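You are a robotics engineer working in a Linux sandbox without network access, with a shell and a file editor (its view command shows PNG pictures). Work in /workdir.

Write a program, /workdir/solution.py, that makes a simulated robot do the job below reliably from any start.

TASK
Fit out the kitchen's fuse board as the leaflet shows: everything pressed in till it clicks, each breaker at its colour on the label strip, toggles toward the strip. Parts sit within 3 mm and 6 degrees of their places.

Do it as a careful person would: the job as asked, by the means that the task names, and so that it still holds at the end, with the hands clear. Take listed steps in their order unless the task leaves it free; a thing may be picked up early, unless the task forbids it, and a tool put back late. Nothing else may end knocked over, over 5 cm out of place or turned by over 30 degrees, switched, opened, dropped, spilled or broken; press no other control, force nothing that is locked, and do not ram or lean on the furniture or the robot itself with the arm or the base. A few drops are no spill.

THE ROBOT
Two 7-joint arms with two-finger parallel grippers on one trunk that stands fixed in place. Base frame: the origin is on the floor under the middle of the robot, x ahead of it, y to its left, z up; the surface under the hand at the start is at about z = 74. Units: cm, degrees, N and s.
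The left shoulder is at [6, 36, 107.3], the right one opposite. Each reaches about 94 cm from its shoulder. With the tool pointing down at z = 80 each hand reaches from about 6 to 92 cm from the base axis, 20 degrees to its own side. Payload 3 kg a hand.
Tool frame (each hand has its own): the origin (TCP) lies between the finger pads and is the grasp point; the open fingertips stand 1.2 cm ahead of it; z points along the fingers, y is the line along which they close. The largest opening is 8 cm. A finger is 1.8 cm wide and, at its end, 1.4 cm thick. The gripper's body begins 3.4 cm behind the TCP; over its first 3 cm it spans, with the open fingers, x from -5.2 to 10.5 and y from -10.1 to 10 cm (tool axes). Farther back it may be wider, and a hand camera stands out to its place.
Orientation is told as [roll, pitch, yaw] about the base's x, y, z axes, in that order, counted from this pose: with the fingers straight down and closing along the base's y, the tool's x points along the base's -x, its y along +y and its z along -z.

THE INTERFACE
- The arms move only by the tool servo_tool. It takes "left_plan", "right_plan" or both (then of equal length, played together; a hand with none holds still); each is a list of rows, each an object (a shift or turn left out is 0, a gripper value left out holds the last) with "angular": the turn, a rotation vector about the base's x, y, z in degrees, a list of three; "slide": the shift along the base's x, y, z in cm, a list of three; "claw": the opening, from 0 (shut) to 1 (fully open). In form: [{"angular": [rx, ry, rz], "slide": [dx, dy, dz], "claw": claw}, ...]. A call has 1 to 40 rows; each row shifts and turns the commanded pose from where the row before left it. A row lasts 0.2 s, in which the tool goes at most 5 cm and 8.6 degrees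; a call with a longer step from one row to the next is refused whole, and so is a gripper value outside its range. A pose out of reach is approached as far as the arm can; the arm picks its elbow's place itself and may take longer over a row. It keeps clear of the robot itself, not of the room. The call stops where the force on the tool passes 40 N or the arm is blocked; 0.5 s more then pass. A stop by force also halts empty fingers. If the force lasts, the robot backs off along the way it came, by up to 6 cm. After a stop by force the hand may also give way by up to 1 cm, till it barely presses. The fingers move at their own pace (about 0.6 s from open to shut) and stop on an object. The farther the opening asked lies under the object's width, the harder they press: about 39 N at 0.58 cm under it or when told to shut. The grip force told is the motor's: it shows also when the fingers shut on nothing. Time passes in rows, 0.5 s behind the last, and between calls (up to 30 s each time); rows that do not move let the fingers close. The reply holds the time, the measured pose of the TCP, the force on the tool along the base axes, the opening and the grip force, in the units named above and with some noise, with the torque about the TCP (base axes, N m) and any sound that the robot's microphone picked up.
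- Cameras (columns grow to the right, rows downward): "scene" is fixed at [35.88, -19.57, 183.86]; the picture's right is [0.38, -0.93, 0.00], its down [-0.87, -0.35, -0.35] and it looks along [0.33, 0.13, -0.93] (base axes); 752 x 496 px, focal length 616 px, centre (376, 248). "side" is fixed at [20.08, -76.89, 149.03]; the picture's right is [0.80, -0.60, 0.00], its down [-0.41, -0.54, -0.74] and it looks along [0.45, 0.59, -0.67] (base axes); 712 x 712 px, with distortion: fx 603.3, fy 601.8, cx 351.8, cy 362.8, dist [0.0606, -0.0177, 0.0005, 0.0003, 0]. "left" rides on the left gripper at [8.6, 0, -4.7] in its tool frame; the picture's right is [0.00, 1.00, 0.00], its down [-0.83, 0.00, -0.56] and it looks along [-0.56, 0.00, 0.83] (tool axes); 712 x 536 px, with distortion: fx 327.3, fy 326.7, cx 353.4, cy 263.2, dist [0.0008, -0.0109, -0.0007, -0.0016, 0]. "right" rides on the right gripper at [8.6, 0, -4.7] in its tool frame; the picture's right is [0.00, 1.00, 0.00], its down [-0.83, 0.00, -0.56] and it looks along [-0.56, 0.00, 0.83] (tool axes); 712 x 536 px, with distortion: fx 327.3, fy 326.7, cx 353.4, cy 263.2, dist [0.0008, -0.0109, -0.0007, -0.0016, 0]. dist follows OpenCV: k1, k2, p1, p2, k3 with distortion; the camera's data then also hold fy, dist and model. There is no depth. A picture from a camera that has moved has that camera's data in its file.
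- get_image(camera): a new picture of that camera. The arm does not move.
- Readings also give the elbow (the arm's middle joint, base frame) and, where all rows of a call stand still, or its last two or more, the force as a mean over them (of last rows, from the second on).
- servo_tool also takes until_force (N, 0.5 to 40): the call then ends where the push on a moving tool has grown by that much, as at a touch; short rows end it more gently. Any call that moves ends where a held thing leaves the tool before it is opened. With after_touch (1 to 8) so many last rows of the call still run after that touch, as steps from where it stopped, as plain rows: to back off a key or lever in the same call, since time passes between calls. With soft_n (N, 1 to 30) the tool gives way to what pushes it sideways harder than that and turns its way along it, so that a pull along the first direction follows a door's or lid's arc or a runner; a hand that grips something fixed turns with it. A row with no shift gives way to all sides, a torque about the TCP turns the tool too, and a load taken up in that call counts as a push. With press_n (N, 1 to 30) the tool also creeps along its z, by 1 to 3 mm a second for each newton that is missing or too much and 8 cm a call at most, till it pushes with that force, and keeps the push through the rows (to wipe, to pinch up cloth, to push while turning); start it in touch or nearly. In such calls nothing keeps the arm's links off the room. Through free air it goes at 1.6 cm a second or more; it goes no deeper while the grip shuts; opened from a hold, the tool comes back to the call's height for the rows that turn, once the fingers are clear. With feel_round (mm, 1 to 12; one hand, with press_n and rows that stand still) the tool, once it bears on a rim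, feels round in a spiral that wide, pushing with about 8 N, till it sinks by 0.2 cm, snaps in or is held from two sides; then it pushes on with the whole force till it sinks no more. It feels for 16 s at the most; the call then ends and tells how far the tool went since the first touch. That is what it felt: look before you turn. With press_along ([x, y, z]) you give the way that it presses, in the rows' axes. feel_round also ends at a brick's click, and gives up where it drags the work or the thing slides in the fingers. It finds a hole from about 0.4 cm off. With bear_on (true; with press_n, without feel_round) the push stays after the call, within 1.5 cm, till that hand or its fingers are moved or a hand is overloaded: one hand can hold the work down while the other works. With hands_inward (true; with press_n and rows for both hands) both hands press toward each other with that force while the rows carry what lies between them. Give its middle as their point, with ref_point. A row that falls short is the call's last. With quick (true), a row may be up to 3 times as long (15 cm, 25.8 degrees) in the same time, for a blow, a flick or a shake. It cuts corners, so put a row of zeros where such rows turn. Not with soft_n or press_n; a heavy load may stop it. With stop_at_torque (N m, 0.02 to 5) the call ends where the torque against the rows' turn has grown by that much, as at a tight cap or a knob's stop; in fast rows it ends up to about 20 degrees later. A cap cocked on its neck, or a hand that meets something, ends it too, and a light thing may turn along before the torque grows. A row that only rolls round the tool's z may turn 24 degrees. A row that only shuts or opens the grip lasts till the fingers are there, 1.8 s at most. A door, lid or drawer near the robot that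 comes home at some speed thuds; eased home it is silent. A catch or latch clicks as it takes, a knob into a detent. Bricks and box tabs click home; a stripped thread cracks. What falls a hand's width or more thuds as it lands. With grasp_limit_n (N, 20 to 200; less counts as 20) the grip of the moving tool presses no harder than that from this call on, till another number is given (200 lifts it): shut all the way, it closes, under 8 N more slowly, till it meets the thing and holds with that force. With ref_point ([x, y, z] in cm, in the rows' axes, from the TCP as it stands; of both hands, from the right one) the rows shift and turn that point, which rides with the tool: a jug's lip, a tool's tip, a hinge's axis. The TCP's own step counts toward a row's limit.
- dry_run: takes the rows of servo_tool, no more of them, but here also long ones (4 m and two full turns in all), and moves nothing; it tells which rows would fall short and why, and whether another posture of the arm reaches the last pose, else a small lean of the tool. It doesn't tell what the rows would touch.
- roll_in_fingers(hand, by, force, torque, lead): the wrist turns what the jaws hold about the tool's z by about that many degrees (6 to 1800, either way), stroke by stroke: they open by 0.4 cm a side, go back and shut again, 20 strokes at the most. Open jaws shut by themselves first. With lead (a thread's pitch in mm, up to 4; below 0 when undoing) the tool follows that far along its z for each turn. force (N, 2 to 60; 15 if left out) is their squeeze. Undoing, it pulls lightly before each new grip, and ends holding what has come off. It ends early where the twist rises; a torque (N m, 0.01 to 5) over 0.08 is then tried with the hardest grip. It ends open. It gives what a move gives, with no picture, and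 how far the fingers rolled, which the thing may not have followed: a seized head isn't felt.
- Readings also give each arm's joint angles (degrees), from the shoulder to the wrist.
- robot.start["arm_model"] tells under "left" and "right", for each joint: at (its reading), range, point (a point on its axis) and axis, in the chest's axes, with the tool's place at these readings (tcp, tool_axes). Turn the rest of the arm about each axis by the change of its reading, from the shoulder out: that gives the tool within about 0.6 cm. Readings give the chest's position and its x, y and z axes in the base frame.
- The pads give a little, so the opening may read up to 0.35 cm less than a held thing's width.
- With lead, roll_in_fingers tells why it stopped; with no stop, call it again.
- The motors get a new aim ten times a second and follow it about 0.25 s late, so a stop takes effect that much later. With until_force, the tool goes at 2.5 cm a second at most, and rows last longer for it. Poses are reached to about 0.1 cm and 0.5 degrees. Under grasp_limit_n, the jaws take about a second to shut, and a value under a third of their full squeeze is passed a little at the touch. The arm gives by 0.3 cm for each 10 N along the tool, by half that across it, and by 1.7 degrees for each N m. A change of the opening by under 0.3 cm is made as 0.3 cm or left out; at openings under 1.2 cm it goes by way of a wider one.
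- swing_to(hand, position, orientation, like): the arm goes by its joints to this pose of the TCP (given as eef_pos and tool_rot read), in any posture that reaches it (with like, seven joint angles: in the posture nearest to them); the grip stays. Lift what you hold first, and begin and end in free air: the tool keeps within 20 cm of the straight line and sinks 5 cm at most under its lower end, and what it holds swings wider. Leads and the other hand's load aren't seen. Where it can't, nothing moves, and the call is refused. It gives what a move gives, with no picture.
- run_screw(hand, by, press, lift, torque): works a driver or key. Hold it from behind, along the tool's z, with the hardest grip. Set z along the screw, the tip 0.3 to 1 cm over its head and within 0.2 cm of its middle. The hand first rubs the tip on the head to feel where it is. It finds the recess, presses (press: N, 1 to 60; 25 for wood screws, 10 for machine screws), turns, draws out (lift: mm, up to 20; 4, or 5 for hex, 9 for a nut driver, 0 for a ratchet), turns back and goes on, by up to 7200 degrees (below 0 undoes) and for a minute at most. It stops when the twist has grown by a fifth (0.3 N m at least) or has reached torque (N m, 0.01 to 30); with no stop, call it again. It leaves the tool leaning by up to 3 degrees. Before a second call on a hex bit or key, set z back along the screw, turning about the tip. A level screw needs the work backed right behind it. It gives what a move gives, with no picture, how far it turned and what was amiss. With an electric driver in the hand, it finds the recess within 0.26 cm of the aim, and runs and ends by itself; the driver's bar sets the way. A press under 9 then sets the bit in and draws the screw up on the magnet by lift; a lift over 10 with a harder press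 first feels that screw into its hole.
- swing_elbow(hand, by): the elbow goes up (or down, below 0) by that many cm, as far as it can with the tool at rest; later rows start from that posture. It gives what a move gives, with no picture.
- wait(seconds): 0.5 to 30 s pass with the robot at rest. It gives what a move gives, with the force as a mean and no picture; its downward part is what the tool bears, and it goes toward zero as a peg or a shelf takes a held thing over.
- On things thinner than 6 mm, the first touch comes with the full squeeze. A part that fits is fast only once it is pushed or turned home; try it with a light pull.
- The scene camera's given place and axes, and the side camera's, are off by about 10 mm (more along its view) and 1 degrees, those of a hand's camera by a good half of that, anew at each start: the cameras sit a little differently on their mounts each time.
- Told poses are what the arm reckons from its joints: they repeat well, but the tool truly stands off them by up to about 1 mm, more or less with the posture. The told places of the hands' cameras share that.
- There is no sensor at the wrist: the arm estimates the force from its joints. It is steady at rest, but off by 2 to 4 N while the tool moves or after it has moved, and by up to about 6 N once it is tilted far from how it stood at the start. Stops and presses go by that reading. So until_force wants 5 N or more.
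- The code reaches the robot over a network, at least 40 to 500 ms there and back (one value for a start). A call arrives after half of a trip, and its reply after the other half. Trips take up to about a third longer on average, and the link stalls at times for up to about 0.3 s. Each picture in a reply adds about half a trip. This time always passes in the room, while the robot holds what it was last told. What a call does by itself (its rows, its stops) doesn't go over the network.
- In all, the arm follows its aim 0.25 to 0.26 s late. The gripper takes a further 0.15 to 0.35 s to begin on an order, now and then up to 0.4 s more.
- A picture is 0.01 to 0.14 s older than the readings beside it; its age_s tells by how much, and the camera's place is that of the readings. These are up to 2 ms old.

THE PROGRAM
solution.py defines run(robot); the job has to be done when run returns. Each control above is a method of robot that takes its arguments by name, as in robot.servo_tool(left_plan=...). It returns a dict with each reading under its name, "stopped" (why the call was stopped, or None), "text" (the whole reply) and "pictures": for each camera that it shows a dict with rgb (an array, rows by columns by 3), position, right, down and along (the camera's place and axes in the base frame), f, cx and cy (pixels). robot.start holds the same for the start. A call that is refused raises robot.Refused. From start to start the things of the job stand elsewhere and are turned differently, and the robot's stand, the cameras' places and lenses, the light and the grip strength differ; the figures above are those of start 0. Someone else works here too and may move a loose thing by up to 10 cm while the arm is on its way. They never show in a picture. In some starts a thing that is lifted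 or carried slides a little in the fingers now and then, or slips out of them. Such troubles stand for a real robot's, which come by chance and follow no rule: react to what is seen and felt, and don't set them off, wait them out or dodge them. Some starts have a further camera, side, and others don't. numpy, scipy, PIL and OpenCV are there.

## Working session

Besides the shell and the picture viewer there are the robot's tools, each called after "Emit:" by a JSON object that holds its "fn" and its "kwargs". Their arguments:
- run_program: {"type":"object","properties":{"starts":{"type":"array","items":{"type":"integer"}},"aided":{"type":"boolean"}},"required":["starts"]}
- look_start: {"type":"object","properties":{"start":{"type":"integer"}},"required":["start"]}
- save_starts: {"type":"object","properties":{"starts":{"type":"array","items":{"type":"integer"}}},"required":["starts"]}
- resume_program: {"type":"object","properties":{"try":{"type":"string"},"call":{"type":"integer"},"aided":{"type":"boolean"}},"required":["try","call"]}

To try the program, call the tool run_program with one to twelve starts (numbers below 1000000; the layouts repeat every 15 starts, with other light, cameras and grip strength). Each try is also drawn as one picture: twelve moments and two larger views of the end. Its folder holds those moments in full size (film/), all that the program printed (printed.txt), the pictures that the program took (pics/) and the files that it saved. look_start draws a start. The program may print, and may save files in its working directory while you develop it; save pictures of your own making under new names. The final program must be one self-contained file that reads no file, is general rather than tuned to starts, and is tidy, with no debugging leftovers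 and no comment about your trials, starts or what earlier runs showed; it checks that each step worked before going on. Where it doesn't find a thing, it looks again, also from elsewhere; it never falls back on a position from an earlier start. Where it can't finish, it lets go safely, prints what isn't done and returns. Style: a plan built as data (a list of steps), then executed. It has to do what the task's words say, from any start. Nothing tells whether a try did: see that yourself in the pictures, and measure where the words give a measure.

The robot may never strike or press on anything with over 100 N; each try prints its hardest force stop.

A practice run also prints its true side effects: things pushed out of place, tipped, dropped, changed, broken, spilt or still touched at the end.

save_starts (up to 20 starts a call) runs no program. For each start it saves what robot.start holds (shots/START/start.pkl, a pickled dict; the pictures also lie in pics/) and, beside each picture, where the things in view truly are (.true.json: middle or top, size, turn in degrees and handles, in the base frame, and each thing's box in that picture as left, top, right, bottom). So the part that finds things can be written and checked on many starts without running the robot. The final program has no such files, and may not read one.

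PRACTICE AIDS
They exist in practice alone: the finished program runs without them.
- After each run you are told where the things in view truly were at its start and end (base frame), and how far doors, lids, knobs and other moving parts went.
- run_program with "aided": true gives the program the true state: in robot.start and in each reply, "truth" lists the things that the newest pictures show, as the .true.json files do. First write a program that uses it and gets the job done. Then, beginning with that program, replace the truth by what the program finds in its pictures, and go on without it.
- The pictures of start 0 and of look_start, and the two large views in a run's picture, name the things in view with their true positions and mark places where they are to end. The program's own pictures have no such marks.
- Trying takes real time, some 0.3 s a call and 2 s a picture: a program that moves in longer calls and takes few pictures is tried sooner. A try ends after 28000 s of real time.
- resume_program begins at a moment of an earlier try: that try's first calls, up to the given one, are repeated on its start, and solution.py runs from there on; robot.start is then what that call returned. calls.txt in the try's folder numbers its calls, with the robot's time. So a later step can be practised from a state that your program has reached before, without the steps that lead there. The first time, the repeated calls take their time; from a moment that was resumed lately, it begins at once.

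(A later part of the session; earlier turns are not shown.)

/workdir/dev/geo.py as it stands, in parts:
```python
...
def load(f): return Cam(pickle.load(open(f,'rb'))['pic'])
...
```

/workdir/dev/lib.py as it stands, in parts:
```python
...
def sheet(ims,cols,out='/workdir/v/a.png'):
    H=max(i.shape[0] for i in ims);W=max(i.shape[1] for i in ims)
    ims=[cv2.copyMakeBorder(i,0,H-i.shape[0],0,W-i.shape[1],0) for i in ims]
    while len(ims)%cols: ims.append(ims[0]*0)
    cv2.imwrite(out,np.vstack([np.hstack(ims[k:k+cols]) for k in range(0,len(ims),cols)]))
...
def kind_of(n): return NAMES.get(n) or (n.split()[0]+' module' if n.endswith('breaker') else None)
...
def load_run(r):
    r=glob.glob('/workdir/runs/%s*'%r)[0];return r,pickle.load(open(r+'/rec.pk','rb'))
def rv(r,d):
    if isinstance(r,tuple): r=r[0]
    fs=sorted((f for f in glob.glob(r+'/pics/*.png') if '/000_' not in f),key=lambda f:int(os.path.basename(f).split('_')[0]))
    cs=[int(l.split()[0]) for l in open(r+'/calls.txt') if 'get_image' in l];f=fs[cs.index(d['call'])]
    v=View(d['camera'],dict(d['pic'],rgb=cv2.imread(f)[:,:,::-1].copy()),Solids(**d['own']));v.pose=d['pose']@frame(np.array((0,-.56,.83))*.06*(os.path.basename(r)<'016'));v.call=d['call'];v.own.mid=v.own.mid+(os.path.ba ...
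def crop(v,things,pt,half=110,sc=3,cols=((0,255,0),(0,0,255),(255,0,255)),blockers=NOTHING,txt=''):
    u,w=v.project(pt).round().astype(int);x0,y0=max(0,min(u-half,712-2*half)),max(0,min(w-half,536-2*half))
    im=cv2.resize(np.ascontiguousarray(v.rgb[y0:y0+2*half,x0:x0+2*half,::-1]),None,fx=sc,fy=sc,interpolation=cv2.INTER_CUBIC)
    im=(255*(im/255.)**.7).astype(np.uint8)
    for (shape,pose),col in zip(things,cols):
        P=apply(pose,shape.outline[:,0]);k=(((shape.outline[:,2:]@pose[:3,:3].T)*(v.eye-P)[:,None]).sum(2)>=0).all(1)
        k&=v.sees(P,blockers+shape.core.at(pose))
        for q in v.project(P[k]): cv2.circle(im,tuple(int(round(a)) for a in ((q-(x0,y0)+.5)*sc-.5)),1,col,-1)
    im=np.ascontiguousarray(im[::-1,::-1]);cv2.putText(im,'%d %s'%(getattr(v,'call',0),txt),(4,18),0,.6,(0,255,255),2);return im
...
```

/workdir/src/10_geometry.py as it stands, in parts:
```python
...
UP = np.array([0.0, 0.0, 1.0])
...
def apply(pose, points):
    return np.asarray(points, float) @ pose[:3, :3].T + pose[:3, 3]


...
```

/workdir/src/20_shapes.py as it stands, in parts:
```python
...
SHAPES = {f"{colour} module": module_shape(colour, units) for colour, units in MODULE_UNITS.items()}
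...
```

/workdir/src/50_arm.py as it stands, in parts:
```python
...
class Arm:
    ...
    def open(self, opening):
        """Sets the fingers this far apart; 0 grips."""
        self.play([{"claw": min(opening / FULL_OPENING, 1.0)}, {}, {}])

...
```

```bash
cd /workdir && cat > dev/t_hb.py <<'E'
exec(open('/workdir/dev/lib.py').read())
# error of logged hold estimates against the truth
for run in sorted(glob.glob('/workdir/runs/%s*/rec.pk'%sys.argv[1])):
    R=pickle.load(open(run,'rb'));out=[];n=0
    for x in R:
        if x[0]=='hold' and x[5] is not None:
            k=x[2];sh=SHAPES[k];mid=lambda g:apply(x[3]@np.linalg.inv(g),sh.centre+(.1*UP if k.endswith('bar') else 0)*0)
            tt=[t for t in x[1]['truth'] if kind_of(t['name'])==k and np.linalg.norm(t['centre']-mid(x[5]))<2.5]
            if not tt: continue
            n+=1;t=tt[0];e=mid(x[5])-t['centre'];e0=mid(x[4])-t['centre'];tl=np.degrees(np.arccos(min(1,(x[3]@np.linalg.inv(x[5]))[2,2])))
            if np.linalg.norm(e)>.27 or abs(tl-t.get('tilt',0))>4.5: out.append('   c%d %s err %s prior %s tilt %.0f/%s'%(x[1]['call'],k,e.round(2),e0.round(2),tl,t.get('tilt')))
    print(run[14:-7],n);[print(o) for o in out]
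E
python3 dev/t_hb.py 020
```

```text
020_start44 27
020_start45 38
020_start56 38
   c56 grommet err [-0.76  0.15  0.2 ] prior [-0.24  0.15 -0.03] tilt 0/1
   c198 blue bar err [ 0.07  0.19 -0.1 ] prior [-0.14  0.19  0.1 ] tilt 14/4
020_start59 16
   c102 grommet err [-0.66  0.01  0.3 ] prior [-0.06  0.04  0.07] tilt 0/1
020_start61 37
020_start63 37
020_start64 6
020_start65 14
020_start66 39
020_start67 39
   c72 grommet err [-0.28  0.05  0.14] prior [0.08 0.03 0.  ] tilt 2/1
020_start68 39
   c219 blue bar err [ 0.15 -0.22  0.11] prior [-0.04 -0.16  0.08] tilt 1/0
   c556 white module err [-0.06  0.27 -0.  ] prior [ 0.01  0.12 -0.05] tilt 2/2
```

```bash
cd /workdir && export OMP_NUM_THREADS=1; cat > /tmp/a.py <<'E'
exec(open('/workdir/dev/lib.py').read())
ims=[]
for run,c in (('56',56),('59',102),('67',72),('56',198),('68',219),('68',556)):
    r,R=load_run('020_start'+run)
    # swing calls were counted in this run
    for x in R:
        if x[0]=='hold' and x[1]['call']==c:
            v=rv(r,x[1]);sh=SHAPES[x[2]];P0=x[3]@np.linalg.inv(x[4]);P1=x[3]@np.linalg.inv(x[5]);g=x[2]=='grommet'
            ims.append(crop(v,[(sh,P0),(sh,P1)],apply(P1,sh.centre),half=80 if g else 160,sc=3 if g else 1.5))
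sheet(ims,3)
E
sed -i 's/im=cv2.resize(np.ascontiguousarray(v.rgb\[y0/im=cv2.resize(np.ascontiguousarray(v.rgb[y0/' dev/lib.py; python3 /tmp/a.py
```

```text
(no output)
```

View /workdir/v/a.png

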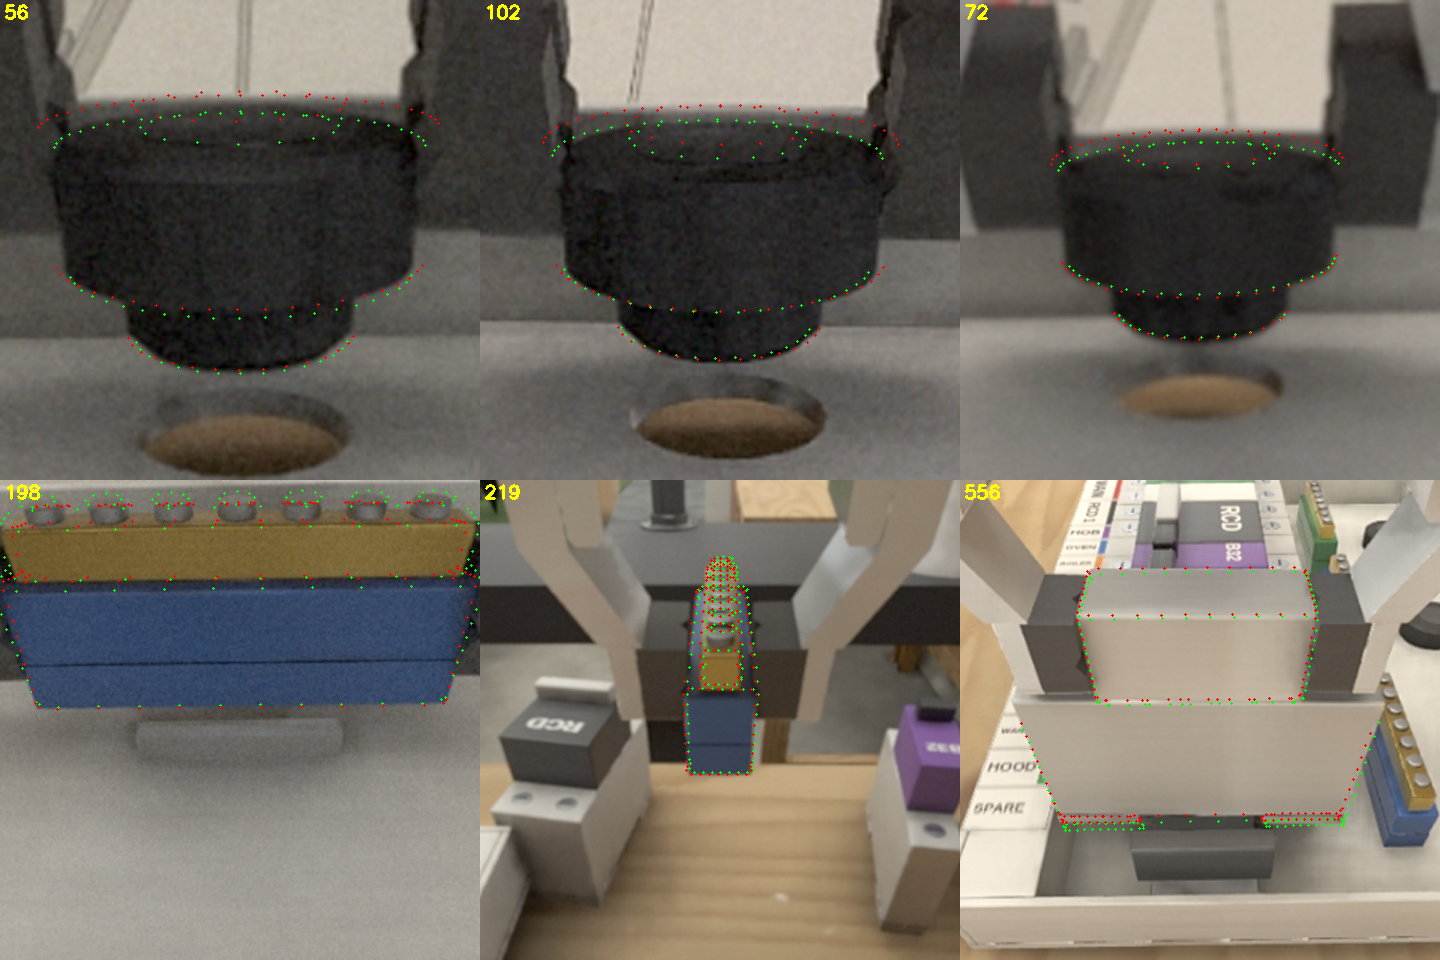

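```bash
cd /workdir && export OMP_NUM_THREADS=1; cat > /tmp/a.py <<'E'
exec(open('/workdir/dev/lib.py').read())
ims=[]
r,R=load_run('020_start56');H=[x for x in R if x[0]=='hold'];i=[x[1]['call'] for x in H].index(198)
g0=H[i-1][4]
for x in H[i-1:i+1]:
    v=rv(r,x[1]);sh=SHAPES[x[2]];P0=x[3]@np.linalg.inv(g0);print([(t['centre'],t['tilt'],t['size']) for t in v.truth if 'blue n' in t['name']],apply(P0,sh.centre))
    c=apply(P0,sh.centre+(0,-2,0));ims+=[crop(v,[(sh,P0)],c,half=100,sc=3.5),crop(v,[],c,half=100,sc=3.5)]
sheet(ims,2)
E
python3 /tmp/a.py
```

```text
[([85.9, 6.2, 75.2], 0, [7.0, 1.4, 2.5]), ([78.7, -17.2, 84.7], 1, [7.0, 1.4, 2.5])] [ 78.639 -17.121  84.736]
[([85.9, 6.2, 75.2], 0, [7.0, 1.4, 2.5]), ([78.7, -17.1, 78.2], 4, [7.0, 1.4, 2.5])] [ 78.647 -16.948  78.267]
```

View /workdir/v/a.png

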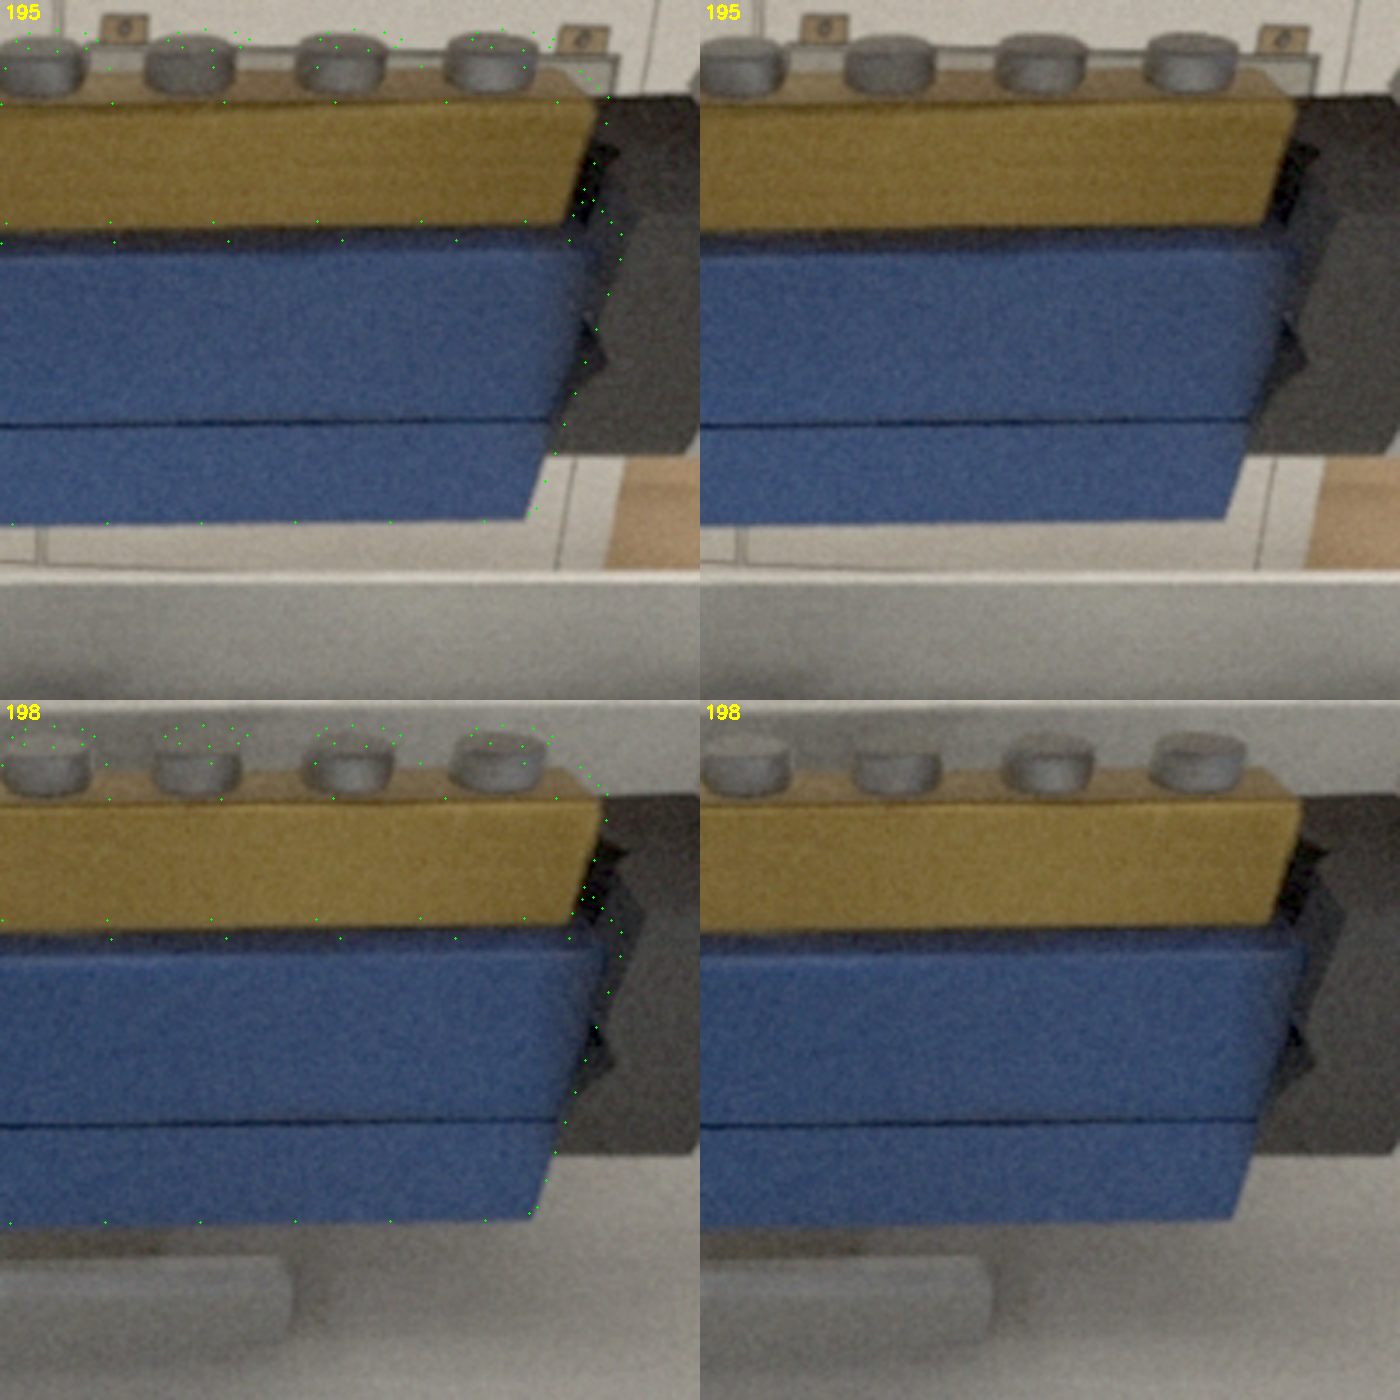

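```bash
cd /workdir && cat build.sh && wc -l src/* && ls dev runs | head -80
```

```text
#!/bin/bash
cd /workdir
if [ "$1" = final ]; then cat src/[0-8]*.py > solution.py; else cat src/[0-9]*.py > solution.py; fi
python3 -m pyflakes solution.py 2>/dev/null | head; python3 -c "import ast;ast.parse(open('solution.py').read())"; wc -l solution.py
  133 src/10_geometry.py
  146 src/20_shapes.py
  169 src/30_view.py
  310 src/40_find.py
  192 src/50_arm.py
  280 src/60_grasp.py
  232 src/70_bench.py
  204 src/80_job.py
   86 src/90_debug.py
 1752 total
dev:
base.py
cal.pk
closeups.py
col.pk
crop.py
dims.pk
ed.py
edgefit.py
fitboard.py
found.pk
geo.py
head.py
lib.py
show.py
t1.py
t_a.py
t_b.py
t_cal.py
t_cal2.py
t_cal3.py
t_cal4.py
t_cal5.py
t_col.py
t_col2.py
t_dims.py
t_drop.py
t_ev.py
t_fall.py
t_find.py
t_fit.py
t_h.py
t_hb.py
t_hold.py
t_hold2.py
t_pad.py
t_place.py
t_plan.py
t_s.py
t_tab.py
t_tog.py
t_why.py
t_x.py
t_y.py
x_drag.py

runs:
002_start1
003_start1
004_start1
005_start1
006_start1
007_start1
008_start15
008_start17
008_start18
008_start20
008_start22
008_start26
009_start17
009_start18
010_start30
010_start43
011_start31
011_start32
011_start33
011_start34
011_start35
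011_start36
011_start37
011_start38
011_start39
011_start40
011_start41
011_start42
012_start31
013_start31
014_start31
015_start31
015_start34
```

```bash
cd /workdir && cat src/10_geometry.py src/20_shapes.py
```

```text
import itertools
from contextlib import suppress
from dataclasses import dataclass, replace

import cv2
import numpy as np
from scipy import ndimage
from scipy.spatial.transform import Rotation

# ---------------------------------------------------------------- geometry

TABLE_Z = 74.0
UP = np.array([0.0, 0.0, 1.0])
CORNERS = np.array(list(itertools.product((-1.0, 1.0), repeat=3)))


def frame(shift=(0, 0, 0), turn=(0, 0, 0)):
    """A 4x4 pose (or a stack of them) from a shift and a rotation vector in degrees."""
    shift, turn = np.broadcast_arrays(np.asarray(shift, float), np.asarray(turn, float))
    pose = np.tile(np.eye(4), shift.shape[:-1] + (1, 1))
    pose[..., :3, :3] = Rotation.from_rotvec(np.radians(turn).reshape(-1, 3)).as_matrix().reshape(turn.shape + (3,))
    pose[..., :3, 3] = shift
    return pose


def flat(x, y, yaw=0.0, z=TABLE_Z):
    return frame((x, y, z), (0, 0, yaw))


def apply(pose, points):
    return np.asarray(points, float) @ pose[:3, :3].T + pose[:3, 3]


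def nudged(pose, change, pivot=None):
    """The pose shifted by change[:3] and turned by change[3:] about a point, in base axes."""
    pivot = pose[:3, 3] if pivot is None else pivot
    change = np.asarray(change, float)
    return frame(pivot + change[..., :3], change[..., 3:]) @ frame(-pivot) @ pose


def raised(pose, height):
    return frame(height * UP) @ pose


def turn_between(start, end):
    return np.degrees(Rotation.from_matrix(end[:3, :3] @ start[:3, :3].T).as_rotvec())


def yaw_of(pose):
    return np.degrees(np.arctan2(pose[1, 0] - pose[0, 1], pose[0, 0] + pose[1, 1]))


def unit(vectors):
    return vectors / np.maximum(np.linalg.norm(vectors, axis=-1, keepdims=True), 1e-9)


@dataclass
class Solids:
    """Oriented boxes; one marked round is the cylinder inside its box."""
    mid: np.ndarray
    axes: np.ndarray
    half: np.ndarray
    round: np.ndarray

    @staticmethod
    def of(spans, round_ones=False):
        """From rows of (x0, x1, y0, y1, z0, z1)."""
        spans = np.array(spans, float).reshape(-1, 3, 2)
        return Solids(spans.mean(2), np.tile(np.eye(3), (len(spans), 1, 1)),
                      abs(spans[..., 1] - spans[..., 0]) / 2, np.full(len(spans), round_ones))

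    def __add__(self, other):
        return Solids(*(np.concatenate(pair) for pair in zip(vars(self).values(), vars(other).values())))

    def __len__(self):
        return len(self.mid)

    def __getitem__(self, which):
        return Solids(*(values[which] for values in vars(self).values()))

    def at(self, poses):
        """The solids at a pose, or a copy of them at each of a stack of poses."""
        poses = poses.reshape(-1, 1, 4, 4)
        turns = poses[..., :3, :3]
        mid = (turns @ self.mid[..., None])[..., 0] + poses[..., :3, 3]
        return Solids(mid.reshape(-1, 3), (turns @ self.axes).reshape(-1, 3, 3),
                      np.tile(self.half, (len(poses), 1)), np.tile(self.round, len(poses)))

    def grown(self, margin):
        return Solids(self.mid, self.axes, np.maximum(self.half + margin, 1e-3), self.round)

    def corners(self):
        return (self.mid[:, None] + (CORNERS * self.half[:, None]) @ self.axes.transpose(0, 2, 1)).reshape(-1, 3)

    def contains(self, points):
        local = (points[None] - self.mid[:, None]) @ self.axes / self.half[:, None]
        outside_round = self.round[:, None] & (np.hypot(local[..., 0], local[..., 1]) > 1)
        return ((abs(local) < 1).all(2) & ~outside_round).any(0)

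    def entry(self, origin, rays):
        """For each solid and ray, the multiple of the ray at which it enters (inf if it misses)."""
        start = (origin - self.mid)[:, None] @ self.axes
        along = rays @ self.axes + 1e-9
        middle, spread = -start / along, self.half[:, None] / abs(along)
        near, far = (middle - spread).max(2), (middle + spread).min(2)
        for i in np.flatnonzero(self.round):
            p, d = start[i, 0, :2], along[i, :, :2]
            a, b = (d * d).sum(1), d @ p
            root = np.sqrt(np.maximum(b * b - a * (p @ p - self.half[i, 0] ** 2), 0))
            near[i], far[i] = np.maximum(near[i], (-b - root) / a), np.minimum(far[i], (root - b) / a)
        return np.where((near < far) & (far > 0), near, np.inf)

    def hides(self, origin, points):
        return (self.entry(origin, points - origin) < 1).any(0)

    def gaps(self, other, enough):
        """Each box's clearance from the other boxes by separating axes (below 0: overlap), at most `enough`."""
        if len(self) > 2000:
            return np.concatenate([self[first:first + 2000].gaps(other, enough) for first in range(0, len(self), 2000)])
        extent = [(abs(s.axes) * s.half[:, None]).sum(2) for s in (self, other)]
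        offset = other.mid[None] - self.mid[:, None]
        i, j = np.nonzero((abs(offset) < extent[0][:, None] + extent[1][None] + enough).all(2))
        a, b = self.axes[i].transpose(0, 2, 1), other.axes[j].transpose(0, 2, 1)
        lines = unit(np.concatenate([a, b, np.cross(a[:, :, None], b[:, None]).reshape(-1, 9, 3)], 1))
        reach = sum((abs(lines @ s.axes[k]) * s.half[k][:, None]).sum(2) for s, k in ((self, i), (other, j)))
        apart = abs((lines * offset[i, j][:, None]).sum(2)) - reach
        gaps = np.full(len(self), float(enough))
        np.minimum.at(gaps, i, np.where(abs(lines).sum(2) > 0.5, apart, -np.inf).max(1))
        return gaps


NOTHING = Solids.of([])

# ------------------------------------------------------------------ shapes
# Every shape has x toward the back of the board, y to the left and z up, as it is when fitted.

MATERIALS = ("wood", "grey", "black", "red", "orange", "green", "blue", "purple", "brass")
PITCH = 1.8
RAIL_X, RIB_X, HOLE_X, STRIP_X = -3.5, 3.6, 8.2, -8.65
FLOOR, RIM = 1.55, 4.0


def line(start, end, facing=(0, 0, 0), count=None):
    """Outline samples, as rows of point, tangent and two directions that the eye must lie toward."""
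    start, end = np.array(start, float), np.array(end, float)
    count = count or round(np.clip(np.linalg.norm(end - start) / 0.2, 2, 10))
    points = start + (end - start) * (np.arange(count)[:, None] + 0.5) / count
    return np.stack(np.broadcast_arrays(points, unit(end - start), facing, facing), 1)


def circle(centre, radius, outward=0, upward=0, count=32):
    angle = np.arange(count) * 2 * np.pi / count
    out = np.c_[np.cos(angle), np.sin(angle), np.zeros(count)]
    return np.stack(np.broadcast_arrays(np.add(centre, radius * out), np.cross(UP, out), outward * out, upward * UP), 1)


def edges_of(mid, half):
    return [line(mid + a * half, mid + b * half)
            for a, b in itertools.combinations(CORNERS, 2) if (a != b).sum() == 1]


def skin_of(mid, half, is_round, spacing):
    """Surface samples, as rows of point and of normal times area."""
    rows = []
    for axis, side in itertools.product([2] if is_round else range(3), (-1, 1)):
        counts = np.maximum(1, np.round(2 * half / spacing)).astype(int)
        counts[axis] = 1
        grid = (2 * np.indices(counts).reshape(3, -1).T + 1) / counts - 1
        grid[:, axis] = side
        area = 4 * half.prod() / half[axis] / len(grid)
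        rows += [(mid + g * half, side * area * np.eye(3)[axis])
                 for g in grid if not is_round or np.hypot(*g[:2]) < 1]
    if is_round:
        count = round(2 * np.pi * half[0] / spacing)
        rows += [(point, out * 4 * np.pi * half[0] * half[2] / count)
                 for point, _, out, _ in circle(mid, half[0], 1, count=count)]
    return np.array(rows)


class Shape:
    """Solids with a material each. The first solid is the one that the thing is told by."""

    def __init__(self, blocks, outline=None, marks=(), round_ones=False, spacing=0.75):
        self.solids = Solids.of([block[1:] for block in blocks], round_ones)
        self.materials = np.array([MATERIALS.index(block[0]) for block in blocks])
        self.core, corners = self.solids.grown(-0.04), self.solids.corners()
        self.centre = (corners.min(0) + corners.max(0)) / 2
        each = list(zip(self.solids.mid, self.solids.half, self.solids.round))
        edges = np.concatenate(outline or [edge for mid, half, _ in each for edge in edges_of(mid, half)])
        self.outline = np.concatenate([edges, *marks])
        skins = [skin_of(*solid, np.minimum(spacing, 1.5 * np.median(solid[1]))) for solid in each]
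        skins = [s[~self.solids.contains(s[:, 0] + 0.05 * unit(s[:, 1]))] for s in skins]
        self.skin = np.concatenate(skins)
        self.hull = np.r_[self.skin[::2, 0], edges[::2, 0]]
        self.skin_materials = np.repeat(self.materials, [len(s) for s in skins])
        self.skin[self.skin_materials == MATERIALS.index("brass"), 1] *= (0.3, 0.3, 0)  # its top looks much like wood


def module_shape(colour, units):
    side = units * PITCH / 2 - 0.05
    blocks = [("grey" if colour == "white" else colour, -2.23, 2.23, -side, side, 4.62, 6.6),
              ("grey", -4.07, 4.07, -side, side, 0.42, 4.62),
              ("grey", -4.07, -1.8, -side, side, 0, 0.42),
              ("grey", 1.8, 4.07, -side, side, 0, 0.42)]
    if colour != "white":
        blocks.append(("grey" if units > 1 else "black", -1.48, -0.74, 0.25 - side, side - 0.25, 6.6, 7.27))
    shape = Shape(blocks)
    shape.outline[:, 0, 2] = shape.outline[:, 0, 2].clip(0.13)  # its feet are rounded
    return shape


def bar_shape(colour):
    screws = [circle((0, 0.9 * i, 2.72), 0.24, count=8) for i in range(-3, 4)]
    return Shape([(colour, -0.69, 0.69, -3.47, 3.47, 0, 1.87), ("brass", -0.37, 0.37, -3.26, 3.26, 1.87, 2.5)],
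                 marks=screws, spacing=(0.35, 0.8, 0.6))


def grommet_shape():
    outline = [circle(1.65 * UP, 1.48, -side, side, 48) for side in (1, -1)]
    outline += [circle(0.7 * UP, 1.47, side, side, 48) for side in (1, -1)]
    outline += [circle(0.08 * UP, 0.95, 1), circle(0.08 * UP, 0.95, -1, -1)]
    return Shape([("black", -1.48, 1.48, -1.48, 1.48, 0.7, 1.65), ("black", -0.95, 0.95, -0.95, 0.95, 0, 0.7)],
                 outline, marks=[circle(1.76 * UP, 0.79, count=16)], round_ones=True, spacing=0.45)


def board_shape():
    blocks = [("grey", -11, 11, -17, 17, 1.16, FLOOR),
              ("grey", -11, -8.36, -17, 17, FLOOR, RIM + 0.1),
              ("grey", 10.75, 11, -17, 17, FLOOR, RIM),
              ("grey", RAIL_X - 1.75, RAIL_X + 1.75, -14.46, 14.46, FLOOR, 2.3)]
    outline = []
    for s in (-1, 1):
        blocks += [("grey", -11, 11, s * 16.75, s * 17, FLOOR, RIM),
                   ("grey", RAIL_X - 2.2, RAIL_X + 2.2, s * 14.46, s * 15.24, FLOOR, RIM + 0.05),
                   ("wood", -12.5, 12.5, s * 13, s * 16, 0, 1.16)]
        for height, facing in ((RIM, -s), (1.16, s)):
            outline += [line((s * 11, -17, height), (s * 11, 17, height), (facing, 0, 0), 42),
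                        line((-11, s * 17, height), (11, s * 17, height), (0, facing, 0), 37)]
        outline += [line((RAIL_X + s * 1.71, -14, 2.3), (RAIL_X + s * 1.71, 14, 2.3), (-s, 0, 0), 35),
                    line((STRIP_X + s * 0.285, -14.4, RIM + 0.1), (STRIP_X + s * 0.285, 14.4, RIM + 0.1), count=32)]
    for y in (-10, 0, 10):
        blocks.append(("grey", RIB_X - 0.2, RIB_X + 0.2, y - 2, y + 2, FLOOR, 2.15))
        outline.append(circle((HOLE_X, y, FLOOR), 1.0, 1))
        outline += [line((RIB_X - 0.15, y + s * 2.02, 1.95), (RIB_X + 0.15, y + s * 2.02, 1.95), count=3) for s in (-1, 1)]
    shape = Shape(blocks, outline, spacing=3.0)
    shape.outline[:, 0, 2] -= 0.06  # its edges are rounded
    shape.core.mid = shape.core.mid - 0.06 * UP
    return shape


def hand_at(tools, opening, closing_to=None):
    """The hand's solids at each tool pose. With closing_to, the fingers also fill their way to that opening."""
    hands = HAND.at(tools)
    closing_to = opening if closing_to is None else closing_to
    middle, travel = (np.broadcast_to(a, tools.shape[:-2]).ravel() for a in (opening + closing_to, opening - closing_to))
    hands.mid += hands.axes[..., 1] * np.outer(middle / 4, FINGER_SIDES).reshape(-1, 1)
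    hands.half[:, 1] += np.outer(travel / 4, abs(FINGER_SIDES)).ravel()
    return hands


# In the tool frame: three pieces of each shut finger, then the body, its upper part, the camera and the wrist.
HAND = Solids.of([(-x, x, side * inner, side * outer, z0, z1) for x, inner, outer, z0, z1 in
                  ((0.9, 0, 1.4, -0.9, 1.2), (1.0, 0.8, 2.0, -2.1, -0.9), (1.05, 0.6, 2.7, -3.4, -2.1)) for side in (-1, 1)]
                 + [(-2.2, 2.2, -10.1, 10.1, -6.4, -3.4), (-2.6, 2.6, -10.3, 10.3, -10.5, -5.6),
                    (-5.2, 10.8, -1.7, 1.7, -10.5, -5.0), (-4.8, 4.8, -4.8, 4.8, -26, -9.5)])
FINGER_SIDES = np.sign(HAND.mid[:, 1])
MODULE_UNITS = {"red": 2, "black": 2, "purple": 1, "blue": 1, "orange": 1, "green": 1, "white": 1}
SHAPES = {f"{colour} module": module_shape(colour, units) for colour, units in MODULE_UNITS.items()}
SHAPES.update({f"{colour} bar": bar_shape(colour) for colour in ("green", "blue")})
SHAPES["grommet"] = grommet_shape()
BOARD = board_shape()
# What looks unlike the rest of the tray: its label strip, its end stops and its holes.
BOARD_MARKINGS = (Solids.of([(-11, -8.36, -15, 15, RIM, RIM + 0.1)]
                            + [(RAIL_X - 2.2, RAIL_X + 2.2, s * 14.46, s * 15.24, FLOOR, RIM) for s in (-1, 1)])
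                  + Solids.of([(HOLE_X - 1, HOLE_X + 1, y - 1, y + 1, 1.16, FLOOR) for y in (-10, 0, 10)], True)).grown(0.15)
LEAFLET = Shape([("grey", 0, 0.3, -20.2, 20.2, 0, 31.5)], spacing=2.0)
LEAFLET_FOOT = Solids.of([(0.5, 20, -20.2, 20.2, 0, 0.5)])
LEAFLET_LEAN = frame(turn=(0, 28, 0))
```

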